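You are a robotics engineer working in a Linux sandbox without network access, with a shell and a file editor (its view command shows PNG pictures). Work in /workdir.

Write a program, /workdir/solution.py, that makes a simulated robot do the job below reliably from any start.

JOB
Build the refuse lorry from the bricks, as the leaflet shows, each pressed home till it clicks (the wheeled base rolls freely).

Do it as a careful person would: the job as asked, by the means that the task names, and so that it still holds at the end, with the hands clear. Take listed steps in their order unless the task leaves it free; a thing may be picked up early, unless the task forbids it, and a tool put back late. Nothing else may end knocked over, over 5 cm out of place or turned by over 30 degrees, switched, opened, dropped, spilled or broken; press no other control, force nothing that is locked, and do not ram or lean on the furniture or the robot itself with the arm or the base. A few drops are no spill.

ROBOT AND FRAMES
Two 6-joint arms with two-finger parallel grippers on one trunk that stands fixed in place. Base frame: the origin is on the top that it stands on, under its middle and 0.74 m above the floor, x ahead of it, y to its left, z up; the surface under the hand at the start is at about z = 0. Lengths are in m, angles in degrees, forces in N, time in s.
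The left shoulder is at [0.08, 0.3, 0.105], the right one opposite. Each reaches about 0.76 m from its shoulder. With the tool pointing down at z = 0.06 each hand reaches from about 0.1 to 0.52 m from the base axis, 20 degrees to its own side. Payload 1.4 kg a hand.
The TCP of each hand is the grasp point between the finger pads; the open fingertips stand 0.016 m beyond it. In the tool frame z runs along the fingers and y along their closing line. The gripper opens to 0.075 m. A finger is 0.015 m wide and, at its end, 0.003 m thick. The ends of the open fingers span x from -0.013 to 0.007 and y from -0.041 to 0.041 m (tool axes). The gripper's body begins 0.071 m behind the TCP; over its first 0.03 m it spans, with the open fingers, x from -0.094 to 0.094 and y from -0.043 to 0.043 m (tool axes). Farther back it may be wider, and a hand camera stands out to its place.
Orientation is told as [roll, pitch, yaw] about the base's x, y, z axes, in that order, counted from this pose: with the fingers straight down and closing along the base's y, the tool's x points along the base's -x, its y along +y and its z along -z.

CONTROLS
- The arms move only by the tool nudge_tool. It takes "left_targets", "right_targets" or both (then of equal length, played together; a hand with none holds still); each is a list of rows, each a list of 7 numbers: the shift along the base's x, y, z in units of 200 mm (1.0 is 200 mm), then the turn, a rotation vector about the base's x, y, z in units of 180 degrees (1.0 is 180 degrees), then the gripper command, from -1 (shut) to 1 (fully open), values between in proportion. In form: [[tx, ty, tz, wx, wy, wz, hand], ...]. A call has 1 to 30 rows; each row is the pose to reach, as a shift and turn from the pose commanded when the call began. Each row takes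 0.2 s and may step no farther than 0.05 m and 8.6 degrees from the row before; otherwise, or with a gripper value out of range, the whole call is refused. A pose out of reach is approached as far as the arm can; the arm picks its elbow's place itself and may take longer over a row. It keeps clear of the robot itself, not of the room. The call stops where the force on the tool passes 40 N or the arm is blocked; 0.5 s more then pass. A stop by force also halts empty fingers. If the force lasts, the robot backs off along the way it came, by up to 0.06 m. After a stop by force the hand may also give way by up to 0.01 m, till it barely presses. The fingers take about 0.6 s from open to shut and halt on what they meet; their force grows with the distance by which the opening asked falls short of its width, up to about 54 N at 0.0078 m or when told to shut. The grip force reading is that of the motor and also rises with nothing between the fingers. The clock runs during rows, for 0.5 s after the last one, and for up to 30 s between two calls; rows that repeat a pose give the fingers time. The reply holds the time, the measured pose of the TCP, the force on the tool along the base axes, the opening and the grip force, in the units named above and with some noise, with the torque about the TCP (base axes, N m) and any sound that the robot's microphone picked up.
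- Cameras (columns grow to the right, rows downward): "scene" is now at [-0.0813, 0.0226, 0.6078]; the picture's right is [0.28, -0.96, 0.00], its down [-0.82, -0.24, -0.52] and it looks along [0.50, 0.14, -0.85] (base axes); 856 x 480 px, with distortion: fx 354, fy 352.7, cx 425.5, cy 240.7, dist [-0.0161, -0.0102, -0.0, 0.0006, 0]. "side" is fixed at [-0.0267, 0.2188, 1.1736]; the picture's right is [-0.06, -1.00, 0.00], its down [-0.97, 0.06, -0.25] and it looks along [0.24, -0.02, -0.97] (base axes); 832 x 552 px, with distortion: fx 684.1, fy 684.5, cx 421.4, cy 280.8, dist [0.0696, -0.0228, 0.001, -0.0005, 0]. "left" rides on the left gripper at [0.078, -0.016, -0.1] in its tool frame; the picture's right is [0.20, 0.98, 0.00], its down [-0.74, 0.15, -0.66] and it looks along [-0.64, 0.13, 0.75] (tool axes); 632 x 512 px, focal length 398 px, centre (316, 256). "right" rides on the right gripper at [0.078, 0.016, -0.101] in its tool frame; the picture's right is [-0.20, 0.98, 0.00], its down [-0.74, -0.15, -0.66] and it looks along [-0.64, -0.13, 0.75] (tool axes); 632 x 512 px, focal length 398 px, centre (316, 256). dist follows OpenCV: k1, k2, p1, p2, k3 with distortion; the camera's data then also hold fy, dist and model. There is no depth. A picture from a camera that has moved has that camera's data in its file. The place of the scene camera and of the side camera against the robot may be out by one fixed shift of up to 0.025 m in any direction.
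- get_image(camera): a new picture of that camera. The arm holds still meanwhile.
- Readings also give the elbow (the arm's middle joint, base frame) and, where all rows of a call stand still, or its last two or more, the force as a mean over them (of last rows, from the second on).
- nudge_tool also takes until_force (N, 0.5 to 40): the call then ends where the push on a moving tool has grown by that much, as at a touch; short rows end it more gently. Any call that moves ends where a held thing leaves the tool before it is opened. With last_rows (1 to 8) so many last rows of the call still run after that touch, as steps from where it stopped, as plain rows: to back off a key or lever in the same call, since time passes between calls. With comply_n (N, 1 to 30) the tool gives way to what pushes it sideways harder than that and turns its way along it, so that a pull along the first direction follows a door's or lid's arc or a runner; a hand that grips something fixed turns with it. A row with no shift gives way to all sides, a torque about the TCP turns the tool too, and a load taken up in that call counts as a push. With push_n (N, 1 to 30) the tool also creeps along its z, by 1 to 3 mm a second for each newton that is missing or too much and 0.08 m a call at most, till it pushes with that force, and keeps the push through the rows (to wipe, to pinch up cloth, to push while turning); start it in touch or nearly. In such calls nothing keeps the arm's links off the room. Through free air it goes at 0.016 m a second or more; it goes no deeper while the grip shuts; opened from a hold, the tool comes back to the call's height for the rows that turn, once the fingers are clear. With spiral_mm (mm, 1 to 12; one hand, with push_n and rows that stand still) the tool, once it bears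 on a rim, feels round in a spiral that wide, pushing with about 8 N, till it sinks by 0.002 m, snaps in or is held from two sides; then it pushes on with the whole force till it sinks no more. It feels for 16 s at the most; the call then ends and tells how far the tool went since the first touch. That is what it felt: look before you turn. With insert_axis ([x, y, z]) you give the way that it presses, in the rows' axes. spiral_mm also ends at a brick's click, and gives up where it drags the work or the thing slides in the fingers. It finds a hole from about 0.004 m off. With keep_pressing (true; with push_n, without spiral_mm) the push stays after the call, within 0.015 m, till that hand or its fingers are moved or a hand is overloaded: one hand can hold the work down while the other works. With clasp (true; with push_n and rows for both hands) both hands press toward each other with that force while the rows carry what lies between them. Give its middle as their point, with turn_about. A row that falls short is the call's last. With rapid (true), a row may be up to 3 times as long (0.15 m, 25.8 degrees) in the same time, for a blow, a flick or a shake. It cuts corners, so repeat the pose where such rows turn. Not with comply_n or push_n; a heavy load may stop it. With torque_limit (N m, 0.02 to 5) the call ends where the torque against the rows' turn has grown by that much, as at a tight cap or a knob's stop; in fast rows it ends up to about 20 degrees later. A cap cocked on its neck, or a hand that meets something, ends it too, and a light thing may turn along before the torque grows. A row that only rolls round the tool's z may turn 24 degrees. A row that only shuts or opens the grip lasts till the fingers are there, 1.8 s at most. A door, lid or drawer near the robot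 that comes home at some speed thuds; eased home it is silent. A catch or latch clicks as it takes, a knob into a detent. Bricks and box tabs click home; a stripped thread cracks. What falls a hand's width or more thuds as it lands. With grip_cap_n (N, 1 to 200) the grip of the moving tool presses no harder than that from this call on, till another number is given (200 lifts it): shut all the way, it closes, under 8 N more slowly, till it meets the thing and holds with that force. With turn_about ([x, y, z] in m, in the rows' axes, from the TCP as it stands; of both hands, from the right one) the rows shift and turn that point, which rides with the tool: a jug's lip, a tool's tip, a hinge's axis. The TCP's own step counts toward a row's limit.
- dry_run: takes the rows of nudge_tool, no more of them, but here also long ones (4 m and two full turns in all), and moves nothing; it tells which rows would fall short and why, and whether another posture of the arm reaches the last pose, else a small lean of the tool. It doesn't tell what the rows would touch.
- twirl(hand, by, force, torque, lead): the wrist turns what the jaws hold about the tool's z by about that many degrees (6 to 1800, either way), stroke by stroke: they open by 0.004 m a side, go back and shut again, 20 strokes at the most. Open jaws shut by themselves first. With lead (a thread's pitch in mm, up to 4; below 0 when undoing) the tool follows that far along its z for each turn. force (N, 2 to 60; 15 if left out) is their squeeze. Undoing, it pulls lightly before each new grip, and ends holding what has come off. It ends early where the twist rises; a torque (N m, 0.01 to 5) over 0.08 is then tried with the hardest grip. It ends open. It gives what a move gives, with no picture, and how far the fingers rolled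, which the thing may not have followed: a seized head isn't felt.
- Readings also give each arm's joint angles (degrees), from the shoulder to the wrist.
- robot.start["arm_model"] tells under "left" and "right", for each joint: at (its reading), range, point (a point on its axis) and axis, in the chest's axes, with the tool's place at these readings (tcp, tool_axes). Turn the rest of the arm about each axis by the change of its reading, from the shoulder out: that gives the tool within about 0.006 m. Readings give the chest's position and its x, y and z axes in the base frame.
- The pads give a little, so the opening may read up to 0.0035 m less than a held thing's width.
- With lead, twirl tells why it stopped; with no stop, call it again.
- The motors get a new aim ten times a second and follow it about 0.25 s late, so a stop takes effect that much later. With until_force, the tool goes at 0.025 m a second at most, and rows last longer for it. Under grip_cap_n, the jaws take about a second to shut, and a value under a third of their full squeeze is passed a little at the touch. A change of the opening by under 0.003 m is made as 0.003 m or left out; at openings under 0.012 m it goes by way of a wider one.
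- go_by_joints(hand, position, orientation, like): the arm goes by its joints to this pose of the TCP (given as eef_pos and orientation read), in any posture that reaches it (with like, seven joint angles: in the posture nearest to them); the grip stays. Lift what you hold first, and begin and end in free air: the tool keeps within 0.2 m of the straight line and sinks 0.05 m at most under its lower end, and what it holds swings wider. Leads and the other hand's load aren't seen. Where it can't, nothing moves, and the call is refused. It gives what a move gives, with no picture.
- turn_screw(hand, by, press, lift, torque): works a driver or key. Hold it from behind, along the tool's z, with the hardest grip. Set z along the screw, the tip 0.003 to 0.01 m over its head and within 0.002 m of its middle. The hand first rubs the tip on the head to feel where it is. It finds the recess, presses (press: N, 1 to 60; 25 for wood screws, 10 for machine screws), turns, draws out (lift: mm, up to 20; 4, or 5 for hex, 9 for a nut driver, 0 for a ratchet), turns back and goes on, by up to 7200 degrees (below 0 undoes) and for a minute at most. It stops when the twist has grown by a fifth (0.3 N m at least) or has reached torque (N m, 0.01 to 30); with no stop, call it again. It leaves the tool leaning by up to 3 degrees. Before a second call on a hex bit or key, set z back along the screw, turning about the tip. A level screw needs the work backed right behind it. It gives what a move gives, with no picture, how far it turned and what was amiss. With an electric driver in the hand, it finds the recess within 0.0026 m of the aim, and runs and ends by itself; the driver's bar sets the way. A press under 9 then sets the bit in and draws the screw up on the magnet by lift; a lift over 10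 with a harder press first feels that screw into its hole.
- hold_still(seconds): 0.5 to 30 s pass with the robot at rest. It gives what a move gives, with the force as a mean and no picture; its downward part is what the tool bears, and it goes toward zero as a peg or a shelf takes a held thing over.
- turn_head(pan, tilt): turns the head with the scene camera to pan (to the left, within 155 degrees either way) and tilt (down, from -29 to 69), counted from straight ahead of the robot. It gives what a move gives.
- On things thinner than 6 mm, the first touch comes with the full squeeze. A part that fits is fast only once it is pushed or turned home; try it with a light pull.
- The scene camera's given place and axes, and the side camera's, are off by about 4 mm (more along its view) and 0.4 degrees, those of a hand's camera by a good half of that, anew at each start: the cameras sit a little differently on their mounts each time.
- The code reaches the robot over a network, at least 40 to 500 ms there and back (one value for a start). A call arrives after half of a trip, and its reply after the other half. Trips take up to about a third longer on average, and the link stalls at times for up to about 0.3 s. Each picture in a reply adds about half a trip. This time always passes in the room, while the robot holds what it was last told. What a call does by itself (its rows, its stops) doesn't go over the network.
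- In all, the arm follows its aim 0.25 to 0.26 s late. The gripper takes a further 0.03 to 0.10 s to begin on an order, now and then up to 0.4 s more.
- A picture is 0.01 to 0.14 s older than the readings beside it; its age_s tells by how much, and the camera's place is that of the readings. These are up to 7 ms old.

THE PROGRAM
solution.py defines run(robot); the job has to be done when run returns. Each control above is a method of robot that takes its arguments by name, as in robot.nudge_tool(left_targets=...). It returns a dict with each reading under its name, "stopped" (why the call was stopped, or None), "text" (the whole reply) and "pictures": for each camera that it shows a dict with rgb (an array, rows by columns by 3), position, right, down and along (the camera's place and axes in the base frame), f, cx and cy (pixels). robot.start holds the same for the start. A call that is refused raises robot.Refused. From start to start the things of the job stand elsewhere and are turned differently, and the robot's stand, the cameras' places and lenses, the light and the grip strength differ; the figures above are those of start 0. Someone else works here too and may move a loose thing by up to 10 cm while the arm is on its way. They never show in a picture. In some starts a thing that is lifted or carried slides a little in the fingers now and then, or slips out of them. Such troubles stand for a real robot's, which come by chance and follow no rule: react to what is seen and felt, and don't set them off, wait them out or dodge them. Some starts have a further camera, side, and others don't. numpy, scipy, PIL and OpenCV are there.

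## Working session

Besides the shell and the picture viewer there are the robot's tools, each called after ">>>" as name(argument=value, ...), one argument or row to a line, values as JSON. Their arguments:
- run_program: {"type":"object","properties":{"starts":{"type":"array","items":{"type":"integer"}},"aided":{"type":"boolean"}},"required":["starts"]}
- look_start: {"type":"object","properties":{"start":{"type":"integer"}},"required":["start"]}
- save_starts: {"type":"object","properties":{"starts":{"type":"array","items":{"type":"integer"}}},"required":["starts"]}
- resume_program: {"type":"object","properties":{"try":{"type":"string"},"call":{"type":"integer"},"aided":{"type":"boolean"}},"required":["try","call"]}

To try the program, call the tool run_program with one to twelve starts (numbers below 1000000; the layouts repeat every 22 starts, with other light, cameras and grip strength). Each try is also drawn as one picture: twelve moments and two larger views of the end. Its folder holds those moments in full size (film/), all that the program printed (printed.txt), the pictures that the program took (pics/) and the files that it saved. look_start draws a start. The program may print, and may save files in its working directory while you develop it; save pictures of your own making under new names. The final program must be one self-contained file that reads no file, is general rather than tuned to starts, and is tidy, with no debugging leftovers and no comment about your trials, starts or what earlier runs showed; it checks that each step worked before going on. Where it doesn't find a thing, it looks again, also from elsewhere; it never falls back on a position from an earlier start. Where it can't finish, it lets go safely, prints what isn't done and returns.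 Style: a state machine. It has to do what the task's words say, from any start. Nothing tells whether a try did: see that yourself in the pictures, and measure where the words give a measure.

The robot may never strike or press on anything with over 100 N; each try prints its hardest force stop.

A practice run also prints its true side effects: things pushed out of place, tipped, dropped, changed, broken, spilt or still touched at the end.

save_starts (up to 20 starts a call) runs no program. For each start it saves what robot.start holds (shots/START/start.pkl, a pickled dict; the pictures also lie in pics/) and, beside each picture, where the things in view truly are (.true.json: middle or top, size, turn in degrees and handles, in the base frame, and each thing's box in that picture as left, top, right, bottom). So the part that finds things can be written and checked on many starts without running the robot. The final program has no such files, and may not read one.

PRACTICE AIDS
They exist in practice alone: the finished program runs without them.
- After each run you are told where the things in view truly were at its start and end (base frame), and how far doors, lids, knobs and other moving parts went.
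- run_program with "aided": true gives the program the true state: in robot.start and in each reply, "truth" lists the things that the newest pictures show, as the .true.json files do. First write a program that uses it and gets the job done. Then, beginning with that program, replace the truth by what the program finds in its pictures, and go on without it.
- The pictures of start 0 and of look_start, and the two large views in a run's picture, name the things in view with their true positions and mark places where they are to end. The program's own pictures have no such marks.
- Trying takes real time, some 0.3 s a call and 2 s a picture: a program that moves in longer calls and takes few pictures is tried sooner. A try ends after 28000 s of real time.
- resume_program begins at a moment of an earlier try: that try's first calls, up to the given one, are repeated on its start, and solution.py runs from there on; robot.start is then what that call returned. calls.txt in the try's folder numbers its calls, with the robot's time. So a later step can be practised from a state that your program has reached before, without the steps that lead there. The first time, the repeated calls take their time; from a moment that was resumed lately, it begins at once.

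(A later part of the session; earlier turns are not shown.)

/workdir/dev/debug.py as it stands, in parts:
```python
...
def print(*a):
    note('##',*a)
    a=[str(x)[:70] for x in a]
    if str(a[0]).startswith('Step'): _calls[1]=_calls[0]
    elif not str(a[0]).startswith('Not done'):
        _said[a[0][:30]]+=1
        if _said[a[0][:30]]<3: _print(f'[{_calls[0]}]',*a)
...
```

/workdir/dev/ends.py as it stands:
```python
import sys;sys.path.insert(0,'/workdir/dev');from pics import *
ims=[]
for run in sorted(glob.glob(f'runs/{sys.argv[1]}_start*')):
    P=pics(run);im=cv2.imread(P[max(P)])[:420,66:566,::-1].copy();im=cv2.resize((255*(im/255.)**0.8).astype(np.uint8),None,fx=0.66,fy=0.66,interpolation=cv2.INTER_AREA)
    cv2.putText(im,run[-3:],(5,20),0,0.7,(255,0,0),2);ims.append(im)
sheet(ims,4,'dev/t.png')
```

>>> run_program(
  starts=[461,462,463,464,465,466,467,468,469,470,471,472],
)

```text
start 461: the program ran to its end; ended at 1443 s after 902 calls; force stops 0; side effects: none; picture: runs/068_start461/film.png
truly, at the start (base frame, m): dark grey wheeled base middle [0.412, 0.217, 0.018], turned -106.0 degrees; green two-by-four brick middle [0.46, 0.343, 0.012], turned -69.0 degrees; green two-by-four brick middle [0.224, -0.185, 0.012], turned -103.0 degrees; black two-by-four building plate middle [0.514, 0.187, 0.005], turned -85.0 degrees; black two-by-four building plate middle [0.21, 0.125, 0.005], turned 136.0 degrees; orange two-by-four brick middle [0.481, -0.001, 0.012], turned 98.0 degrees; white two-by-four building plate middle [0.627, 0.633, 0.005], turned 164.0 degrees; white two-by-four building plate middle [0.299, 0.34, 0.005], turned -44.0 degrees; green two-by-four brick middle [0.402, 0.712, 0.012], turned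 18.0 degrees; green two-by-four brick middle [0.501, 0.526, 0.012], turned 51.0 degrees; green two-by-four sloped brick middle [0.381, -0.155, 0.012], turned 171.0 degrees; green two-by-four brick middle [0.378, 0.037, 0.012], turned 60.0 degrees; orange one-by-four brick middle [0.427, 0.464, 0.012], turned -71.0 degrees; orange one-by-four brick middle [0.275, 0.213, 0.012], turned 63.0 degrees; white one-by-four window frame middle [0.323, 0.729, 0.021], turned 121.0 degrees; grey two-by-four building tile middle [0.276, 0.425, 0.003], turned -35.0 degrees
truly, at the end (base frame, m): dark grey wheeled base middle [0.411, 0.212, 0.018], turned -107.0 degrees; green two-by-four brick middle [0.396, 0.217, 0.044], turned -107.0 degrees; green two-by-four brick middle [0.426, 0.207, 0.069], turned 73.0 degrees; black two-by-four building plate middle [0.425, 0.258, 0.037], turned -17.0 degrees; black two-by-four building plate middle [0.397, 0.166, 0.037], turned 163.0 degrees; orange two-by-four brick middle [0.397, 0.166, 0.05], turned 163.0 degrees; white two-by-four building plate middle [0.416, 0.227, 0.057], turned -17.0 degrees; white two-by-four building plate middle [0.406, 0.197, 0.057], turned 163.0 degrees; green two-by-four brick middle [0.406, 0.197, 0.089], turned 163.0 degrees; green two-by-four brick middle [0.396, 0.217, 0.069], turned -107.0 degrees; green two-by-four sloped brick middle [0.416, 0.227, 0.089], turned 73.0 degrees; green two-by-four brick middle [0.426, 0.207, 0.044], turned 73.0 degrees; orange one-by-four brick middle [0.399, 0.174, 0.069], turned 163.0 degrees; orange one-by-four brick middle [0.399, 0.174, 0.089], turned 163.0 degrees; white one-by-four window frame middle [0.395, 0.158, 0.079], turned 163.0 degrees; grey two-by-four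 building tile middle [0.406, 0.197, 0.099], turned 163.0 degrees
reach: the black plate is not where it was
Step 2: the green 2x4 brick is in its place.
Step 2: the green 2x4 brick is in its place.
Step 3: the black plate is in its place.
Step 3: the black plate is in its place.
Step 4: the orange 2x4 brick is in its place.
Step 4: the white plate is in its place.
descend: the fingers did not get down beside the white plate
Step 4: the white plate is in its place.
Step 5: the green 2x4 brick is in its place.
Step 5: the green 2x4 brick is in its place.
Step 6: the green sloped brick is in its place.
Step 6: the green 2x4 brick is in its place.
Step 7: the orange 1x4 brick is in its place.
Step 7: the orange 1x4 brick is in its place.
Step 7: the window frame is in its place.
Step 8: the grey tile is in its place.
Step 8: the orange plate is in its place.
Step 9: the blue 2x2 brick is in its place.
Step 9: the blue 2x2 brick is in its place.
Step 10: the yellow tile is in its place.
Step 10: the yellow round brick is in its place.

start 462: the program ran to its end; ended at 1635 s after 930 calls; force stops 0; side effects: none; picture: runs/068_start462/film.png
truly, at the start (base frame, m): dark grey wheeled base middle [0.351, 0.19, 0.018], turned 114.0 degrees; green two-by-four brick middle [0.255, 0.603, 0.012], turned -91.0 degrees; green two-by-four brick middle [0.35, 0.018, 0.012], turned -77.0 degrees; black two-by-four building plate middle [0.113, -0.093, 0.005], turned 135.0 degrees; black two-by-four building plate middle [0.42, -0.242, 0.005], turned 108.0 degrees; orange two-by-four brick middle [0.206, 0.135, 0.012], turned 98.0 degrees; white two-by-four building plate middle [0.195, 0.364, 0.005], turned -78.0 degrees; white two-by-four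 building plate middle [0.387, 0.694, 0.005], turned 111.0 degrees; green two-by-four brick middle [0.462, 0.745, 0.012], turned 119.0 degrees; green two-by-four brick middle [0.476, 0.385, 0.012], turned 104.0 degrees; green two-by-four sloped brick middle [0.48, 0.112, 0.012], turned -131.0 degrees; green two-by-four brick middle [0.07, 0.169, 0.012], turned 23.0 degrees; orange one-by-four brick middle [0.496, 0.55, 0.012], turned 103.0 degrees; orange one-by-four brick middle [0.127, 0.642, 0.012], turned -109.0 degrees; white one-by-four window frame middle [0.322, 0.515, 0.021], turned -163.0 degrees; grey two-by-four building tile middle [0.493, 0.196, 0.003], turned 122.0 degrees
truly, at the end (base frame, m): dark grey wheeled base middle [0.347, 0.212, 0.018], turned 72.0 degrees; green two-by-four brick middle [0.362, 0.207, 0.044], turned -108.0 degrees; green two-by-four brick middle [0.332, 0.217, 0.044], turned -108.0 degrees; black two-by-four building plate middle [0.361, 0.258, 0.037], turned -18.0 degrees; black two-by-four building plate middle [0.332, 0.166, 0.037], turned 162.0 degrees; orange two-by-four brick middle [0.332, 0.166, 0.05], turned 162.0 degrees; white two-by-four building plate middle [0.342, 0.197, 0.057], turned -18.0 degrees; white two-by-four building plate middle [0.352, 0.227, 0.057], turned -18.0 degrees; green two-by-four brick middle [0.362, 0.207, 0.069], turned 72.0 degrees; green two-by-four brick middle [0.332, 0.217, 0.069], turned -108.0 degrees; green two-by-four sloped brick middle [0.352, 0.227, 0.089], turned 72.0 degrees; green two-by-four brick middle [0.342, 0.197, 0.089], turned -18.0 degrees; orange one-by-four brick middle [0.335, 0.174, 0.089], turned -18.0 degrees; orange one-by-four brick middle [0.335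, 0.174, 0.069], turned -18.0 degrees; white one-by-four window frame middle [0.33, 0.159, 0.079], turned -18.0 degrees; grey two-by-four building tile middle [0.342, 0.197, 0.099], turned -18.0 degrees
Step 2: the green 2x4 brick is in its place.
Step 2: the green 2x4 brick is in its place.
descend: the way to the black plate is no longer free
put_down: there is no room for the black plate
Step 3: the black plate is in its place.
bring: the black plate sits badly in the fingers
Step 3: the black plate is in its place.
Step 4: the orange 2x4 brick is in its place.
Step 4: the white plate is in its place.
Step 4: the white plate is in its place.
Step 5: the green 2x4 brick is in its place.
reach: the left arm has no free way
reach: the left arm has no free way
reach: the left arm has no free way
reach: the left arm has no free way
descend: the fingers did not get down beside the green 2x4 brick
Step 5: the green 2x4 brick is in its place.
Step 6: the green sloped brick is in its place.
Step 6: the green 2x4 brick is in its place.
Step 7: the orange 1x4 brick is in its place.
Step 7: the orange 1x4 brick is in its place.
Step 7: the window frame is in its place.
Step 8: the grey tile is in its place.
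Step 8: the orange plate is in its place.
Step 9: the blue 2x2 brick is in its place.
Step 9: the blue 2x2 brick is in its place.
Step 10: the yellow tile is in its place.
Step 10: the yellow round brick is in its place.

start 463: the program ran to its end; ended at 1584 s after 934 calls; force stops 0; side effects: none; picture: runs/068_start463/film.png
truly, at the start (base frame, m): dark grey wheeled base middle [0.312, 0.204, 0.018], turned -79.0 degrees; green two-by-four brick middle [0.472, 0.394, 0.012], turned 81.0 degrees; green two-by-four brick middle [0.368, -0.266, 0.012], turned -136.0 degrees; black two-by-four building plate middle [0.497, -0.07, 0.005], turned 36.0 degrees; black two-by-four building plate middle [0.334, -0.006, 0.005], turned 175.0 degrees; orange two-by-four brick middle [0.439, 0.04, 0.012], turned -11.0 degrees; white two-by-four building plate middle [0.66, 0.659, 0.005], turned 67.0 degrees; white two-by-four building plate middle [0.321, 0.693, 0.005], turned 170.0 degrees; green two-by-four brick middle [0.416, 0.67, 0.012], turned 62.0 degrees; green two-by-four brick middle [0.189, 0.637, 0.012], turned -4.0 degrees; green two-by-four sloped brick middle [0.223, -0.148, 0.012], turned 93.0 degrees; green two-by-four brick middle [0.131, -0.052, 0.012], turned -127.0 degrees; orange one-by-four brick middle [0.184, 0.358, 0.012], turned -43.0 degrees; orange one-by-four brick middle [0.58, 0.57, 0.012], turned -118.0 degrees; white one-by-four window frame middle [0.409, 0.34, 0.021], turned -120.0 degrees; grey two-by-four building tile middle [0.28, 0.382, 0.003], turned 155.0 degrees
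truly, at the end (base frame, m): dark grey wheeled base middle [0.344, 0.219, 0.018], turned -108.0 degrees; green two-by-four brick middle [0.359, 0.214, 0.044], turned 72.0 degrees; green two-by-four brick middle [0.339, 0.204, 0.089], turned -18.0 degrees; black two-by-four building plate middle [0.329, 0.174, 0.037], turned -18.0 degrees; black two-by-four building plate middle [0.359, 0.265, 0.037], turned -18.0 degrees; orange two-by-four brick middle [0.329, 0.174, 0.05], turned 162.0 degrees; white two-by-four building plate middle [0.349, 0.235, 0.057], turned -18.0 degrees; white two-by-four building plate middle [0.339, 0.204, 0.057], turned 162.0 degrees; green two-by-four brick middle [0.359, 0.214, 0.069], turned -108.0 degrees; green two-by-four brick middle [0.328, 0.224, 0.044], turned -108.0 degrees; green two-by-four sloped brick middle [0.349, 0.235, 0.089], turned 72.0 degrees; green two-by-four brick middle [0.329, 0.224, 0.069], turned -108.0 degrees; orange one-by-four brick middle [0.331, 0.182, 0.069], turned -18.0 degrees; orange one-by-four brick middle [0.331, 0.182, 0.089], turned -18.0 degrees; white one-by-four window frame middle [0.326, 0.166, 0.079], turned -18.0 degrees; grey two-by-four building tile middle [0.339, 0.204, 0.099], turned -18.0 degrees
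Step 2: the green 2x4 brick is in its place.
reach: the green 2x4 brick is not where it was
Step 2: the green 2x4 brick is in its place.
Step 3: the black plate is in its place.
Step 3: the black plate is in its place.
Step 4: the orange 2x4 brick is in its place.
Step 4: the white plate is in its place.
Step 4: the white plate is in its place.
Step 5: the green 2x4 brick is in its place.
Step 5: the green 2x4 brick is in its place.
Step 6: the green sloped brick is in its place.
Step 6: the green 2x4 brick is in its place.
grip: the way to the orange 1x4 brick is no longer free
reach: the left arm has no free way
Step 7: the orange 1x4 brick is in its place.
Step 7: the orange 1x4 brick is in its place.
Step 7: the window frame is in its place.
Step 8: the grey tile is in its place.
Step 8: the orange plate is in its place.
Step 9: the blue 2x2 brick is in its place.
Step 9: the blue 2x2 brick is in its place.
Step 10: the yellow tile is in its place.
Step 10: the yellow round brick is in its place.

start 464: the program ran to its end; ended at 1380 s after 835 calls; force stops 0; side effects: none; picture: runs/068_start464/film.png
truly, at the start (base frame, m): dark grey wheeled base middle [0.397, 0.287, 0.018], turned 26.0 degrees; green two-by-four brick middle [0.421, 0.443, 0.012], turned -129.0 degrees; green two-by-four brick middle [0.197, 0.075, 0.012], turned -141.0 degrees; black two-by-four building plate middle [0.313, -0.247, 0.005], turned -27.0 degrees; black two-by-four building plate middle [0.22, -0.031, 0.005], turned 110.0 degrees; orange two-by-four brick middle [0.448, 0.048, 0.012], turned -118.0 degrees; white two-by-four building plate middle [0.154, 0.594, 0.005], turned -69.0 degrees; white two-by-four building plate middle [0.288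, 0.623, 0.005], turned 170.0 degrees; green two-by-four brick middle [0.427, 0.581, 0.012], turned 167.0 degrees; green two-by-four brick middle [0.129, 0.674, 0.012], turned 168.0 degrees; green two-by-four sloped brick middle [0.389, 0.163, 0.012], turned 105.0 degrees; green two-by-four brick middle [0.057, -0.093, 0.012], turned -72.0 degrees; orange one-by-four brick middle [0.298, 0.471, 0.012], turned -141.0 degrees; orange one-by-four brick middle [0.601, 0.555, 0.012], turned -51.0 degrees; white one-by-four window frame middle [0.422, 0.753, 0.021], turned -137.0 degrees; grey two-by-four building tile middle [0.449, 0.661, 0.003], turned -81.0 degrees
truly, at the end (base frame, m): dark grey wheeled base middle [0.377, 0.303, 0.018], turned 91.0 degrees; green two-by-four brick middle [0.361, 0.303, 0.044], turned 91.0 degrees; green two-by-four brick middle [0.393, 0.303, 0.044], turned -89.0 degrees; black two-by-four building plate middle [0.378, 0.255, 0.037], turned 1.0 degrees; black two-by-four building plate middle [0.377, 0.351, 0.037], turned 1.0 degrees; orange two-by-four brick middle [0.378, 0.255, 0.05], turned 1.0 degrees; white two-by-four building plate middle [0.377, 0.319, 0.057], turned 1.0 degrees; white two-by-four building plate middle [0.378, 0.287, 0.057], turned 1.0 degrees; green two-by-four brick middle [0.394, 0.303, 0.069], turned 91.0 degrees; green two-by-four brick middle [0.362, 0.303, 0.069], turned 91.0 degrees; green two-by-four sloped brick middle [0.377, 0.319, 0.089], turned 91.0 degrees; green two-by-four brick middle [0.378, 0.287, 0.089], turned -179.0 degrees; orange one-by-four brick middle [0.378, 0.263, 0.069], turned 1.0 degrees; orange one-by-four brick middle [0.378, 0.263, 0.089], turned -179.0 degrees; white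 one-by-four window frame middle [0.378, 0.247, 0.079], turned 1.0 degrees; grey two-by-four building tile middle [0.378, 0.287, 0.099], turned -179.0 degrees
Step 2: the green 2x4 brick is in its place.
Step 2: the green 2x4 brick is in its place.
Step 3: the black plate is in its place.
Step 3: the black plate is in its place.
Step 4: the orange 2x4 brick is in its place.
Step 4: the white plate is in its place.
Step 4: the white plate is in its place.
descend: the green 2x4 brick is not where it was
Step 5: the green 2x4 brick is in its place.
Step 5: the green 2x4 brick is in its place.
Step 6: the green sloped brick is in its place.
reach: the right arm has no free way
Step 6: the green 2x4 brick is in its place.
Step 7: the orange 1x4 brick is in its place.
Step 7: the orange 1x4 brick is in its place.
Step 7: the window frame is in its place.
Step 8: the grey tile is in its place.
Step 8: the orange plate is in its place.
Step 9: the blue 2x2 brick is in its place.
Step 9: the blue 2x2 brick is in its place.
Step 10: the yellow tile is in its place.
Step 10: the yellow round brick is in its place.

start 465: the program ran to its end; ended at 1645 s after 964 calls; force stops 0; side effects: none; picture: runs/068_start465/film.png
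truly, at the start (base frame, m): dark grey wheeled base middle [0.338, 0.219, 0.018], turned 156.0 degrees; green two-by-four brick middle [0.278, 0.4, 0.012], turned 142.0 degrees; green two-by-four brick middle [0.321, -0.02, 0.012], turned -172.0 degrees; black two-by-four building plate middle [0.161, -0.142, 0.005], turned -177.0 degrees; black two-by-four building plate middle [0.398, 0.056, 0.005], turned 168.0 degrees; orange two-by-four brick middle [0.25, -0.117, 0.012], turned 105.0 degrees; white two-by-four building plate middle [0.254, 0.542, 0.005], turned -111.0 degrees; white two-by-four building plate middle [0.141, 0.41, 0.005], turned 4.0 degrees; green two-by-four brick middle [0.175, 0.667, 0.012], turned 179.0 degrees; green two-by-four brick middle [0.162, 0.245, 0.012], turned -62.0 degrees; green two-by-four sloped brick middle [0.181, 0.129, 0.012], turned -19.0 degrees; green two-by-four brick middle [0.1, 0.143, 0.012], turned 104.0 degrees; orange one-by-four brick middle [0.346, 0.492, 0.012], turned 178.0 degrees; orange one-by-four brick middle [0.152, 0.489, 0.012], turned -10.0 degrees; white one-by-four window frame middle [0.537, 0.47, 0.021], turned -94.0 degrees; grey two-by-four building tile middle [0.475, 0.597, 0.003], turned 45.0 degrees
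truly, at the end (base frame, m): dark grey wheeled base middle [0.346, 0.216, 0.018], turned 72.0 degrees; green two-by-four brick middle [0.362, 0.211, 0.044], turned 72.0 degrees; green two-by-four brick middle [0.331, 0.221, 0.069], turned -108.0 degrees; black two-by-four building plate middle [0.332, 0.17, 0.037], turned 162.0 degrees; black two-by-four building plate middle [0.361, 0.262, 0.037], turned -18.0 degrees; orange two-by-four brick middle [0.332, 0.17, 0.05], turned 162.0 degrees; white two-by-four building plate middle [0.341, 0.201, 0.057], turned -18.0 degrees; white two-by-four building plate middle [0.351, 0.231, 0.057], turned -18.0 degrees; green two-by-four brick middle [0.342, 0.201, 0.089], turned 162.0 degrees; green two-by-four brick middle [0.331, 0.221, 0.044], turned -108.0 degrees; green two-by-four sloped brick middle [0.351, 0.231, 0.089], turned 72.0 degrees; green two-by-four brick middle [0.362, 0.211, 0.069], turned -108.0 degrees; orange one-by-four brick middle [0.334, 0.178, 0.069], turned -18.0 degrees; orange one-by-four brick middle [0.334, 0.178, 0.089], turned 162.0 degrees; white one-by-four window frame middle [0.329, 0.163, 0.079], turned 162.0 degrees; grey two-by-four building tile middle [0.342, 0.201, 0.099], turned 162.0 degrees
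Step 2: the green 2x4 brick is in its place.
reach: the green 2x4 brick is not where it was
Step 2: the green 2x4 brick is in its place.
Step 3: the black plate is in its place.
Step 3: the black plate is in its place.
Step 4: the orange 2x4 brick is in its place.
Step 4: the white plate is in its place.
grip: the way to the white plate is no longer free
Step 4: the white plate is in its place.
reach: the left arm has no free way
Step 5: the green 2x4 brick is in its place.
reach: the left arm has no free way
reach: the left arm has no free way
descend: the left arm fell short: out of reach
Step 5: the green 2x4 brick is in its place.
Step 6: the green sloped brick is in its place.
Step 6: the green 2x4 brick is in its place.
Step 7: the orange 1x4 brick is in its place.
bring: the orange 1x4 brick sits badly in the fingers
Step 7: the orange 1x4 brick is in its place.
Step 7: the window frame is in its place.
Step 8: the grey tile is in its place.
Step 8: the orange plate is in its place.
Step 9: the blue 2x2 brick is in its place.
Step 9: the blue 2x2 brick is in its place.
Step 10: the yellow tile is in its place.
Step 10: the yellow round brick is in its place.

start 466: the program ran to its end; ended at 1737 s after 1034 calls; force stops 0; side effects: none; picture: runs/068_start466/film.png
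truly, at the start (base frame, m): dark grey wheeled base middle [0.406, 0.267, 0.018], turned -41.0 degrees; green two-by-four brick middle [0.312, 0.398, 0.012], turned -14.0 degrees; green two-by-four brick middle [0.083, 0.035, 0.012], turned -75.0 degrees; black two-by-four building plate middle [0.389, -0.093, 0.005], turned 9.0 degrees; black two-by-four building plate middle [0.324, -0.205, 0.005], turned 116.0 degrees; orange two-by-four brick middle [0.429, 0.142, 0.012], turned 149.0 degrees; white two-by-four building plate middle [0.314, 0.619, 0.005], turned 136.0 degrees; white two-by-four building plate middle [0.228, 0.471, 0.005], turned 151.0 degrees; green two-by-four brick middle [0.593, 0.564, 0.012], turned -44.0 degrees; green two-by-four brick middle [0.455, 0.417, 0.012], turned 80.0 degrees; green two-by-four sloped brick middle [0.233, 0.278, 0.012], turned 112.0 degrees; green two-by-four brick middle [0.307, -0.016, 0.012], turned -139.0 degrees; orange one-by-four brick middle [0.317, 0.499, 0.012], turned -17.0 degrees; orange one-by-four brick middle [0.231, 0.738, 0.012], turned 112.0 degrees; white one-by-four window frame middle [0.388, 0.577, 0.021], turned 87.0 degrees; grey two-by-four building tile middle [0.317, 0.127, 0.003], turned 11.0 degrees
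truly, at the end (base frame, m): dark grey wheeled base middle [0.142, 0.605, 0.018], turned -15.0 degrees; green two-by-four brick middle [0.138, 0.59, 0.044], turned -15.0 degrees; green two-by-four brick middle [0.158, 0.601, 0.089], turned 75.0 degrees; black two-by-four building plate middle [0.096, 0.618, 0.037], turned -105.0 degrees; black two-by-four building plate middle [0.189, 0.592, 0.037], turned -105.0 degrees; orange two-by-four brick middle [0.189, 0.592, 0.05], turned -105.0 degrees; white two-by-four building plate middle [0.127, 0.609, 0.057], turned 75.0 degrees; white two-by-four building plate middle [0.158, 0.601, 0.057], turned -105.0 degrees; green two-by-four brick middle [0.147, 0.621, 0.069], turned -15.0 degrees; green two-by-four brick middle [0.147, 0.62, 0.044], turned 165.0 degrees; green two-by-four sloped brick middle [0.127, 0.609, 0.089], turned 165.0 degrees; green two-by-four brick middle [0.138, 0.59, 0.069], turned -15.0 degrees; orange one-by-four brick middle [0.181, 0.595, 0.069], turned -105.0 degrees; orange one-by-four brick middle [0.181, 0.595, 0.089], turned 75.0 degrees; white one-by-four window frame middle [0.196, 0.59, 0.079], turned 75.0 degrees; grey two-by-four building tile middle [0.158, 0.601, 0.099], turned 75.0 degrees
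Step 2: the green 2x4 brick is in its place.
Step 2: the green 2x4 brick is in its place.
Step 3: the black plate is in its place.
Step 3: the black plate is in its place.
Step 4: the orange 2x4 brick is in its place.
Step 4: the white plate is in its place.
Step 4: the white plate is in its place.
Step 5: the green 2x4 brick is in its place.
Step 5: the green 2x4 brick is in its place.
Step 6: the green sloped brick is in its place.
Step 6: the green 2x4 brick is in its place.
Step 7: the orange 1x4 brick is in its place.
Step 7: the orange 1x4 brick is in its place.
Step 7: the window frame is in its place.
start_over: the grey tile will not go home
Step 8: the grey tile is in its place.
Step 8: the orange plate is in its place.
reach: the left arm has no free way
Step 9: the blue 2x2 brick is in its place.
Step 9: the blue 2x2 brick is in its place.
Step 10: the yellow tile is in its place.
Step 10: the yellow round brick is in its place.

start 467: the program ran to its end; ended at 1538 s after 971 calls; force stops 1, the hardest at 40 N; side effects: none; picture: runs/068_start467/film.png
truly, at the start (base frame, m): dark grey wheeled base middle [0.412, 0.237, 0.018], turned 128.0 degrees; green two-by-four brick middle [0.375, 0.608, 0.012], turned 144.0 degrees; green two-by-four brick middle [0.461, 0.086, 0.012], turned -149.0 degrees; black two-by-four building plate middle [0.366, 0.081, 0.005], turned -17.0 degrees; black two-by-four building plate middle [0.28, -0.095, 0.005], turned -63.0 degrees; orange two-by-four brick middle [0.459, -0.067, 0.012], turned 56.0 degrees; white two-by-four building plate middle [0.161, 0.427, 0.005], turned -174.0 degrees; white two-by-four building plate middle [0.489, 0.366, 0.005], turned 102.0 degrees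; green two-by-four brick middle [0.474, 0.511, 0.012], turned 151.0 degrees; green two-by-four brick middle [0.245, 0.395, 0.012], turned 83.0 degrees; green two-by-four sloped brick middle [0.163, -0.073, 0.012], turned -64.0 degrees; green two-by-four brick middle [0.278, 0.265, 0.012], turned 76.0 degrees; orange one-by-four brick middle [0.09, 0.493, 0.012], turned 42.0 degrees; orange one-by-four brick middle [0.24, 0.184, 0.012], turned 153.0 degrees; white one-by-four window frame middle [0.515, 0.649, 0.021], turned 76.0 degrees; grey two-by-four building tile middle [0.394, 0.773, 0.003], turned -86.0 degrees
truly, at the end (base frame, m): dark grey wheeled base middle [0.388, 0.222, 0.018], turned 78.0 degrees; green two-by-four brick middle [0.385, 0.206, 0.089], turned 168.0 degrees; green two-by-four brick middle [0.372, 0.225, 0.069], turned -102.0 degrees; black two-by-four building plate middle [0.398, 0.269, 0.037], turned -12.0 degrees; black two-by-four building plate middle [0.378, 0.175, 0.037], turned -12.0 degrees; orange two-by-four brick middle [0.378, 0.175, 0.05], turned 168.0 degrees; white two-by-four building plate middle [0.385, 0.206, 0.057], turned -12.0 degrees; white two-by-four building plate middle [0.391, 0.238, 0.057], turned -12.0 degrees; green two-by-four brick middle [0.404, 0.219, 0.069], turned 78.0 degrees; green two-by-four brick middle [0.404, 0.219, 0.044], turned 78.0 degrees; green two-by-four sloped brick middle [0.391, 0.238, 0.089], turned 78.0 degrees; green two-by-four brick middle [0.372, 0.225, 0.044], turned 78.0 degrees; orange one-by-four brick middle [0.379, 0.183, 0.089], turned 168.0 degrees; orange one-by-four brick middle [0.379, 0.183, 0.069], turned 168.0 degrees; white one-by-four window frame middle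 [0.376, 0.167, 0.079], turned 168.0 degrees; grey two-by-four building tile middle [0.385, 0.206, 0.099], turned -12.0 degrees
Step 2: the green 2x4 brick is in its place.
Step 2: the green 2x4 brick is in its place.
grip: the black plate does not show in the hand
The black plate has fallen.
Step 3: the black plate is in its place.
bring: the left arm fell short: stopped in row 16 (left hand): the held thing left the tool; the commanded pose is now the measured one
The black plate has fallen.
Step 3: the black plate is in its place.
reach: the orange 2x4 brick is not where it was
reach: the orange 2x4 brick is not where it was
Step 4: the orange 2x4 brick is in its place.
Step 4: the white plate is in its place.
Step 4: the white plate is in its place.
Step 5: the green 2x4 brick is in its place.
Step 5: the green 2x4 brick is in its place.
Step 6: the green sloped brick is in its place.
Step 6: the green 2x4 brick is in its place.
Step 7: the orange 1x4 brick is in its place.
bring: the orange 1x4 brick sits badly in the fingers
Step 7: the orange 1x4 brick is in its place.
Step 7: the window frame is in its place.
descend: the fingers did not get down beside the grey tile
Step 8: the grey tile is in its place.
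Step 8: the orange plate is in its place.
Step 9: the blue 2x2 brick is in its place.
Step 9: the blue 2x2 brick is in its place.
Step 10: the yellow tile is in its place.
Step 10: the yellow round brick is in its place.

start 468: the program ran to its end; ended at 1783 s after 960 calls; force stops 0; side effects: none; picture: runs/068_start468/film.png
truly, at the start (base frame, m): dark grey wheeled base middle [0.322, 0.168, 0.018], turned 0.0 degrees; green two-by-four brick middle [0.341, 0.502, 0.012], turned -50.0 degrees; green two-by-four brick middle [0.142, 0.224, 0.012], turned 33.0 degrees; black two-by-four building plate middle [0.322, -0.238, 0.005], turned -22.0 degrees; black two-by-four building plate middle [0.25, -0.005, 0.005], turned -66.0 degrees; orange two-by-four brick middle [0.144, -0.114, 0.012], turned 29.0 degrees; white two-by-four building plate middle [0.117, 0.432, 0.005], turned 102.0 degrees; white two-by-four building plate middle [0.156, 0.588, 0.005], turned 139.0 degrees; green two-by-four brick middle [0.251, 0.702, 0.012], turned 62.0 degrees; green two-by-four brick middle [0.297, 0.59, 0.012], turned -77.0 degrees; green two-by-four sloped brick middle [0.185, 0.103, 0.012], turned -131.0 degrees; green two-by-four brick middle [0.235, -0.246, 0.012], turned 47.0 degrees; orange one-by-four brick middle [0.228, 0.492, 0.012], turned -34.0 degrees; orange one-by-four brick middle [0.33, 0.304, 0.012], turned -162.0 degrees; white one-by-four window frame middle [0.231, 0.404, 0.021], turned -90.0 degrees; grey two-by-four building tile middle [0.354, 0.416, 0.003], turned -124.0 degrees
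truly, at the end (base frame, m): dark grey wheeled base middle [0.364, 0.208, 0.018], turned 71.0 degrees; green two-by-four brick middle [0.349, 0.213, 0.044], turned -109.0 degrees; green two-by-four brick middle [0.379, 0.203, 0.069], turned 71.0 degrees; black two-by-four building plate middle [0.348, 0.162, 0.037], turned -19.0 degrees; black two-by-four building plate middle [0.379, 0.253, 0.037], turned 161.0 degrees; orange two-by-four brick middle [0.348, 0.162, 0.05], turned -19.0 degrees; white two-by-four building plate middle [0.359, 0.193, 0.057], turned -19.0 degrees; white two-by-four building plate middle [0.369, 0.223, 0.057], turned 161.0 degrees; green two-by-four brick middle [0.349, 0.213, 0.069], turned 71.0 degrees; green two-by-four brick middle [0.379, 0.203, 0.044], turned -109.0 degrees; green two-by-four sloped brick middle [0.369, 0.223, 0.089], turned 71.0 degrees; green two-by-four brick middle [0.359, 0.193, 0.089], turned -19.0 degrees; orange one-by-four brick middle [0.351, 0.17, 0.069], turned 161.0 degrees; orange one-by-four brick middle [0.351, 0.17, 0.089], turned -19.0 degrees; white one-by-four window frame middle [0.346, 0.155, 0.079], turned 161.0 degrees; grey two-by-four building tile middle [0.359, 0.193, 0.099], turned 161.0 degrees
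Step 2: the green 2x4 brick is in its place.
Step 2: the green 2x4 brick is in its place.
Step 3: the black plate is in its place.
Step 3: the black plate is in its place.
Step 4: the orange 2x4 brick is in its place.
Step 4: the white plate is in its place.
descend: the white plate is not where it was
Step 4: the white plate is in its place.
Step 5: the green 2x4 brick is in its place.
reach: the left arm has no free way
Step 5: the green 2x4 brick is in its place.
Step 6: the green sloped brick is in its place.
Step 6: the green 2x4 brick is in its place.
Step 7: the orange 1x4 brick is in its place.
Step 7: the orange 1x4 brick is in its place.
Step 7: the window frame is in its place.
Step 8: the grey tile is in its place.
Step 8: the orange plate is in its place.
Step 9: the blue 2x2 brick is in its place.
Step 9: the blue 2x2 brick is in its place.
Step 10: the yellow tile is in its place.
bring: the left arm fell short: stopped in row 9 (left hand): the held thing left the tool; the commanded pose is now the measured one
The yellow round brick has fallen.
Step 10: the yellow round brick is in its place.

start 469: the program ran to its end; ended at 1486 s after 875 calls; force stops 0; side effects: none; picture: runs/068_start469/film.png
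truly, at the start (base frame, m): dark grey wheeled base middle [0.331, 0.231, 0.018], turned -24.0 degrees; green two-by-four brick middle [0.257, 0.462, 0.012], turned 100.0 degrees; green two-by-four brick middle [0.149, 0.11, 0.012], turned 114.0 degrees; black two-by-four building plate middle [0.577, -0.08, 0.005], turned -78.0 degrees; black two-by-four building plate middle [0.443, -0.088, 0.005], turned -8.0 degrees; orange two-by-four brick middle [0.379, 0.039, 0.012], turned 26.0 degrees; white two-by-four building plate middle [0.471, 0.343, 0.005], turned -147.0 degrees; white two-by-four building plate middle [0.309, 0.626, 0.005], turned 169.0 degrees; green two-by-four brick middle [0.522, 0.655, 0.012], turned -6.0 degrees; green two-by-four brick middle [0.504, 0.524, 0.012], turned 89.0 degrees; green two-by-four sloped brick middle [0.283, 0.036, 0.012], turned 99.0 degrees; green two-by-four brick middle [0.328, -0.15, 0.012], turned -63.0 degrees; orange one-by-four brick middle [0.135, 0.416, 0.012], turned 28.0 degrees; orange one-by-four brick middle [0.215, 0.752, 0.012], turned 51.0 degrees; white one-by-four window frame middle [0.441, 0.699, 0.021], turned -15.0 degrees; grey two-by-four building tile middle [0.452, 0.425, 0.003], turned -21.0 degrees
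truly, at the end (base frame, m): dark grey wheeled base middle [0.333, 0.237, 0.018], turned -102.0 degrees; green two-by-four brick middle [0.317, 0.24, 0.044], turned 78.0 degrees; green two-by-four brick middle [0.348, 0.234, 0.044], turned -102.0 degrees; black two-by-four building plate middle [0.323, 0.19, 0.037], turned -12.0 degrees; black two-by-four building plate middle [0.343, 0.284, 0.037], turned 168.0 degrees; orange two-by-four brick middle [0.323, 0.19, 0.05], turned -12.0 degrees; white two-by-four building plate middle [0.33, 0.221, 0.057], turned -12.0 degrees; white two-by-four building plate middle [0.336, 0.252, 0.057], turned 168.0 degrees; green two-by-four brick middle [0.33, 0.221, 0.089], turned 168.0 degrees; green two-by-four brick middle [0.317, 0.24, 0.069], turned -102.0 degrees; green two-by-four sloped brick middle [0.336, 0.252, 0.089], turned 78.0 degrees; green two-by-four brick middle [0.349, 0.234, 0.069], turned 78.0 degrees; orange one-by-four brick middle [0.325, 0.198, 0.069], turned 168.0 degrees; orange one-by-four brick middle [0.325, 0.198, 0.089], turned -12.0 degrees; white one-by-four window frame middle [0.321, 0.182, 0.079], turned 168.0 degrees; grey two-by-four building tile middle [0.33, 0.221, 0.099], turned 168.0 degrees
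Step 2: the green 2x4 brick is in its place.
Step 2: the green 2x4 brick is in its place.
Step 3: the black plate is in its place.
Step 3: the black plate is in its place.
Step 4: the orange 2x4 brick is in its place.
Step 4: the white plate is in its place.
Step 4: the white plate is in its place.
Step 5: the green 2x4 brick is in its place.
Step 5: the green 2x4 brick is in its place.
Step 6: the green sloped brick is in its place.
descend: the fingers did not get down beside the green 2x4 brick
bring: the left arm fell short: stopped in row 5 (left hand): the held thing left the tool; the commanded pose is now the measured one
The green 2x4 brick has fallen.
Step 6: the green 2x4 brick is in its place.
Step 7: the orange 1x4 brick is in its place.
Step 7: the orange 1x4 brick is in its place.
Step 7: the window frame is in its place.
Step 8: the grey tile is in its place.
Step 8: the orange plate is in its place.
Step 9: the blue 2x2 brick is in its place.
Step 9: the blue 2x2 brick is in its place.
Step 10: the yellow tile is in its place.
Step 10: the yellow round brick is in its place.

start 470: the program ran to its end; ended at 1659 s after 932 calls; force stops 0; side effects: none; picture: runs/068_start470/film.png
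truly, at the start (base frame, m): dark grey wheeled base middle [0.312, 0.183, 0.018], turned -84.0 degrees; green two-by-four brick middle [0.269, 0.365, 0.012], turned 37.0 degrees; green two-by-four brick middle [0.419, 0.178, 0.012], turned -63.0 degrees; black two-by-four building plate middle [0.174, 0.113, 0.005], turned 4.0 degrees; black two-by-four building plate middle [0.28, -0.131, 0.005], turned 144.0 degrees; orange two-by-four brick middle [0.417, 0.063, 0.012], turned 42.0 degrees; white two-by-four building plate middle [0.592, 0.463, 0.005], turned 133.0 degrees; white two-by-four building plate middle [0.196, 0.31, 0.005], turned -89.0 degrees; green two-by-four brick middle [0.414, 0.295, 0.012], turned -25.0 degrees; green two-by-four brick middle [0.245, 0.691, 0.012], turned -128.0 degrees; green two-by-four sloped brick middle [0.172, 0.212, 0.012], turned -127.0 degrees; green two-by-four brick middle [0.21, -0.232, 0.012], turned -96.0 degrees; orange one-by-four brick middle [0.103, 0.558, 0.012], turned 35.0 degrees; orange one-by-four brick middle [0.142, 0.41, 0.012], turned 27.0 degrees; white one-by-four window frame middle [0.202, 0.569, 0.021], turned 55.0 degrees; grey two-by-four building tile middle [0.226, 0.459, 0.003], turned -159.0 degrees
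truly, at the end (base frame, m): dark grey wheeled base middle [0.334, 0.186, 0.018], turned -114.0 degrees; green two-by-four brick middle [0.349, 0.179, 0.069], turned 66.0 degrees; black two-by-four building plate middle [0.354, 0.23, 0.037], turned 156.0 degrees; black two-by-four building plate middle [0.315, 0.142, 0.037], turned -24.0 degrees; orange two-by-four brick middle [0.315, 0.142, 0.05], turned 156.0 degrees; white two-by-four building plate middle [0.341, 0.2, 0.057], turned 156.0 degrees; white two-by-four building plate middle [0.328, 0.171, 0.057], turned -24.0 degrees; green two-by-four brick middle [0.32, 0.192, 0.044], turned 66.0 degrees; green two-by-four brick middle [0.32, 0.192, 0.069], turned -114.0 degrees; green two-by-four sloped brick middle [0.341, 0.2, 0.089], turned 66.0 degrees; green two-by-four brick middle [0.328, 0.171, 0.089], turned -24.0 degrees; orange one-by-four brick middle [0.318, 0.149, 0.069], turned 156.0 degrees; orange one-by-four brick middle [0.318, 0.149, 0.089], turned 156.0 degrees; white one-by-four window frame middle [0.312, 0.134, 0.079], turned 156.0 degrees; grey two-by-four building tile middle [0.328, 0.171, 0.099], turned -24.0 degrees; orange two-by-four building plate middle [0.315, 0.141, 0.101], turned -24.0 degrees
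Step 2: the green 2x4 brick is in its place.
Step 2: the green 2x4 brick is in its place.
Step 3: the black plate is in its place.
Step 3: the black plate is in its place.
Step 4: the orange 2x4 brick is in its place.
descend: the way to the white plate is no longer free
Step 4: the white plate is in its place.
Step 4: the white plate is in its place.
Step 5: the green 2x4 brick is in its place.
Step 5: the green 2x4 brick is in its place.
Step 6: the green sloped brick is in its place.
Step 6: the green 2x4 brick is in its place.
reach: the left arm has no free way
Step 7: the orange 1x4 brick is in its place.
reach: the left arm has no free way
reach: the left arm has no free way
descend: the left arm fell short: out of reach
Step 7: the orange 1x4 brick is in its place.
Step 7: the window frame is in its place.
Step 8: the grey tile is in its place.
Step 8: the orange plate is in its place.
Step 9: the blue 2x2 brick is in its place.
Step 9: the blue 2x2 brick is in its place.
Step 10: the yellow tile is in its place.
Step 10: the yellow round brick is in its place.

start 471: the program ran to its end; ended at 1666 s after 912 calls; force stops 0; side effects: none; picture: runs/068_start471/film.png
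truly, at the start (base frame, m): dark grey wheeled base middle [0.329, 0.262, 0.018], turned 81.0 degrees; green two-by-four brick middle [0.318, 0.416, 0.012], turned -102.0 degrees; green two-by-four brick middle [0.42, -0.027, 0.012], turned -99.0 degrees; black two-by-four building plate middle [0.47, -0.139, 0.005], turned -14.0 degrees; black two-by-four building plate middle [0.12, -0.053, 0.005], turned 154.0 degrees; orange two-by-four brick middle [0.42, 0.158, 0.012], turned -5.0 degrees; white two-by-four building plate middle [0.218, 0.646, 0.005], turned -152.0 degrees; white two-by-four building plate middle [0.445, 0.546, 0.005], turned -179.0 degrees; green two-by-four brick middle [0.369, 0.681, 0.012], turned 104.0 degrees; green two-by-four brick middle [0.24, 0.519, 0.012], turned -40.0 degrees; green two-by-four sloped brick middle [0.265, -0.027, 0.012], turned -60.0 degrees; green two-by-four brick middle [0.413, 0.091, 0.012], turned 43.0 degrees; orange one-by-four brick middle [0.425, 0.469, 0.012], turned -150.0 degrees; orange one-by-four brick middle [0.232, 0.286, 0.012], turned 129.0 degrees; white one-by-four window frame middle [0.213, 0.362, 0.021], turned -43.0 degrees; grey two-by-four building tile middle [0.45, 0.345, 0.003], turned -138.0 degrees
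truly, at the end (base frame, m): dark grey wheeled base middle [0.344, 0.217, 0.018], turned 72.0 degrees; green two-by-four brick middle [0.359, 0.212, 0.044], turned -108.0 degrees; green two-by-four brick middle [0.359, 0.212, 0.069], turned 72.0 degrees; black two-by-four building plate middle [0.329, 0.172, 0.037], turned -18.0 degrees; black two-by-four building plate middle [0.359, 0.263, 0.037], turned -18.0 degrees; orange two-by-four brick middle [0.329, 0.172, 0.05], turned -18.0 degrees; white two-by-four building plate middle [0.349, 0.232, 0.057], turned 162.0 degrees; white two-by-four building plate middle [0.339, 0.202, 0.057], turned -18.0 degrees; green two-by-four brick middle [0.339, 0.202, 0.089], turned -18.0 degrees; green two-by-four brick middle [0.329, 0.222, 0.069], turned -108.0 degrees; green two-by-four sloped brick middle [0.349, 0.232, 0.089], turned 72.0 degrees; green two-by-four brick middle [0.329, 0.222, 0.044], turned 72.0 degrees; orange one-by-four brick middle [0.332, 0.179, 0.069], turned -18.0 degrees; orange one-by-four brick middle [0.332, 0.179, 0.089], turned 162.0 degrees; white one-by-four window frame middle [0.327, 0.164, 0.079], turned -18.0 degrees; grey two-by-four building tile middle [0.339, 0.202, 0.099], turned 162.0 degrees
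Step 2: the green 2x4 brick is in its place.
Step 2: the green 2x4 brick is in its place.
Step 3: the black plate is in its place.
Step 3: the black plate is in its place.
Step 4: the orange 2x4 brick is in its place.
Step 4: the white plate is in its place.
Step 4: the white plate is in its place.
Step 5: the green 2x4 brick is in its place.
Step 5: the green 2x4 brick is in its place.
Step 6: the green sloped brick is in its place.
Step 6: the green 2x4 brick is in its place.
Step 7: the orange 1x4 brick is in its place.
Step 7: the orange 1x4 brick is in its place.
Step 7: the window frame is in its place.
Step 8: the grey tile is in its place.
grip: the orange plate does not show in the hand
The orange plate has fallen.
Step 8: the orange plate is in its place.
bring: the blue 2x2 brick sits badly in the fingers
Step 9: the blue 2x2 brick is in its place.
Step 9: the blue 2x2 brick is in its place.
Step 10: the yellow tile is in its place.
Step 10: the yellow round brick is in its place.

start 472: the program ran to its end; ended at 1662 s after 949 calls; force stops 0; side effects: none; picture: runs/068_start472/film.png
truly, at the start (base frame, m): dark grey wheeled base middle [0.37, 0.083, 0.018], turned -3.0 degrees; green two-by-four brick middle [0.318, 0.224, 0.012], turned 20.0 degrees; green two-by-four brick middle [0.209, 0.027, 0.012], turned 65.0 degrees; black two-by-four building plate middle [0.164, -0.311, 0.005], turned 89.0 degrees; black two-by-four building plate middle [0.32, -0.408, 0.005], turned 104.0 degrees; orange two-by-four brick middle [0.419, -0.076, 0.012], turned -100.0 degrees; white two-by-four building plate middle [0.322, 0.295, 0.005], turned -8.0 degrees; white two-by-four building plate middle [0.406, 0.248, 0.005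], turned 77.0 degrees; green two-by-four brick middle [0.059, 0.512, 0.012], turned 124.0 degrees; green two-by-four brick middle [0.453, 0.357, 0.012], turned -20.0 degrees; green two-by-four sloped brick middle [0.351, -0.21, 0.012], turned -80.0 degrees; green two-by-four brick middle [0.155, -0.115, 0.012], turned 99.0 degrees; orange one-by-four brick middle [0.112, 0.052, 0.012], turned -52.0 degrees; orange one-by-four brick middle [0.357, 0.414, 0.012], turned -119.0 degrees; white one-by-four window frame middle [0.247, 0.253, 0.021], turned 69.0 degrees; grey two-by-four building tile middle [0.229, 0.4, 0.003], turned -157.0 degrees
truly, at the end (base frame, m): dark grey wheeled base middle [0.333, 0.458, 0.018], turned 120.0 degrees; green two-by-four brick middle [0.32, 0.45, 0.044], turned 120.0 degrees; green two-by-four brick middle [0.32, 0.45, 0.069], turned 120.0 degrees; black two-by-four building plate middle [0.309, 0.5, 0.037], turned 30.0 degrees; black two-by-four building plate middle [0.358, 0.417, 0.037], turned -150.0 degrees; orange two-by-four brick middle [0.358, 0.417, 0.05], turned -150.0 degrees; white two-by-four building plate middle [0.342, 0.444, 0.057], turned 30.0 degrees; white two-by-four building plate middle [0.325, 0.472, 0.057], turned 30.0 degrees; green two-by-four brick middle [0.347, 0.466, 0.044], turned -60.0 degrees; green two-by-four brick middle [0.342, 0.444, 0.089], turned -150.0 degrees; green two-by-four sloped brick middle [0.325, 0.472, 0.089], turned 121.0 degrees; green two-by-four brick middle [0.347, 0.466, 0.069], turned -60.0 degrees; orange one-by-four brick middle [0.354, 0.424, 0.089], turned -150.0 degrees; orange one-by-four brick middle [0.354, 0.424, 0.069], turned -150.0 degrees; white one-by-four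 window frame middle [0.362, 0.41, 0.079], turned -150.0 degrees; grey two-by-four building tile middle [0.342, 0.444, 0.099], turned 30.0 degrees
Step 2: the green 2x4 brick is in its place.
Step 2: the green 2x4 brick is in its place.
reach: the right arm has no free way
Step 3: the black plate is in its place.
Step 3: the black plate is in its place.
Step 4: the orange 2x4 brick is in its place.
Step 4: the white plate is in its place.
Step 4: the white plate is in its place.
Step 5: the green 2x4 brick is in its place.
Step 5: the green 2x4 brick is in its place.
Step 6: the green sloped brick is in its place.
Step 6: the green 2x4 brick is in its place.
Step 7: the orange 1x4 brick is in its place.
Step 7: the orange 1x4 brick is in its place.
Step 7: the window frame is in its place.
Step 8: the grey tile is in its place.
Step 8: the orange plate is in its place.
Step 9: the blue 2x2 brick is in its place.
Step 9: the blue 2x2 brick is in its place.
Step 10: the yellow tile is in its place.
Step 10: the yellow round brick is in its place.
```

```bash
cd /workdir && python3 dev/ends.py 068 && grep -c -E "Not done|Not sure" runs/068_start*/printed.txt | tr '\n' ' '; echo; grep -c "has fallen" runs/068_start*/printed.txt | tr '\n' ' '; echo; grep -c "sits badly" runs/068_start*/printed.txt | tr '\n' ' '; echo; md5sum solution.py runs/068_start461/solution.py; ls runs/068_start470/film; python3 -c "
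from PIL import Image;print(Image.open('runs/068_start470/film.png').size)"
```

```text
runs/068_start461/printed.txt:0 runs/068_start462/printed.txt:0 runs/068_start463/printed.txt:0 runs/068_start464/printed.txt:0 runs/068_start465/printed.txt:0 runs/068_start466/printed.txt:0 runs/068_start467/printed.txt:0 runs/068_start468/printed.txt:0 runs/068_start469/printed.txt:0 runs/068_start470/printed.txt:0 runs/068_start471/printed.txt:0 runs/068_start472/printed.txt:0 
runs/068_start461/printed.txt:0 runs/068_start462/printed.txt:0 runs/068_start463/printed.txt:0 runs/068_start464/printed.txt:0 runs/068_start465/printed.txt:0 runs/068_start466/printed.txt:0 runs/068_start467/printed.txt:2 runs/068_start468/printed.txt:1 runs/068_start469/printed.txt:1 runs/068_start470/printed.txt:0 runs/068_start471/printed.txt:1 runs/068_start472/printed.txt:0 
runs/068_start461/printed.txt:0 runs/068_start462/printed.txt:1 runs/068_start463/printed.txt:0 runs/068_start464/printed.txt:0 runs/068_start465/printed.txt:1 runs/068_start466/printed.txt:0 runs/068_start467/printed.txt:1 runs/068_start468/printed.txt:0 runs/068_start469/printed.txt:0 runs/068_start470/printed.txt:0 runs/068_start471/printed.txt:1 runs/068_start472/printed.txt:0 
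6a8b92273bb705bdb5f04fed87ef8187  solution.py
6a8b92273bb705bdb5f04fed87ef8187  runs/068_start461/solution.py
00_0s.png
01_35s.png
02_102s.png
03_173s.png
04_270s.png
05_415s.png
06_569s.png
07_745s.png
08_918s.png
09_1133s.png
10_1403s.png
11_1659s.png
(1280, 1000)
```

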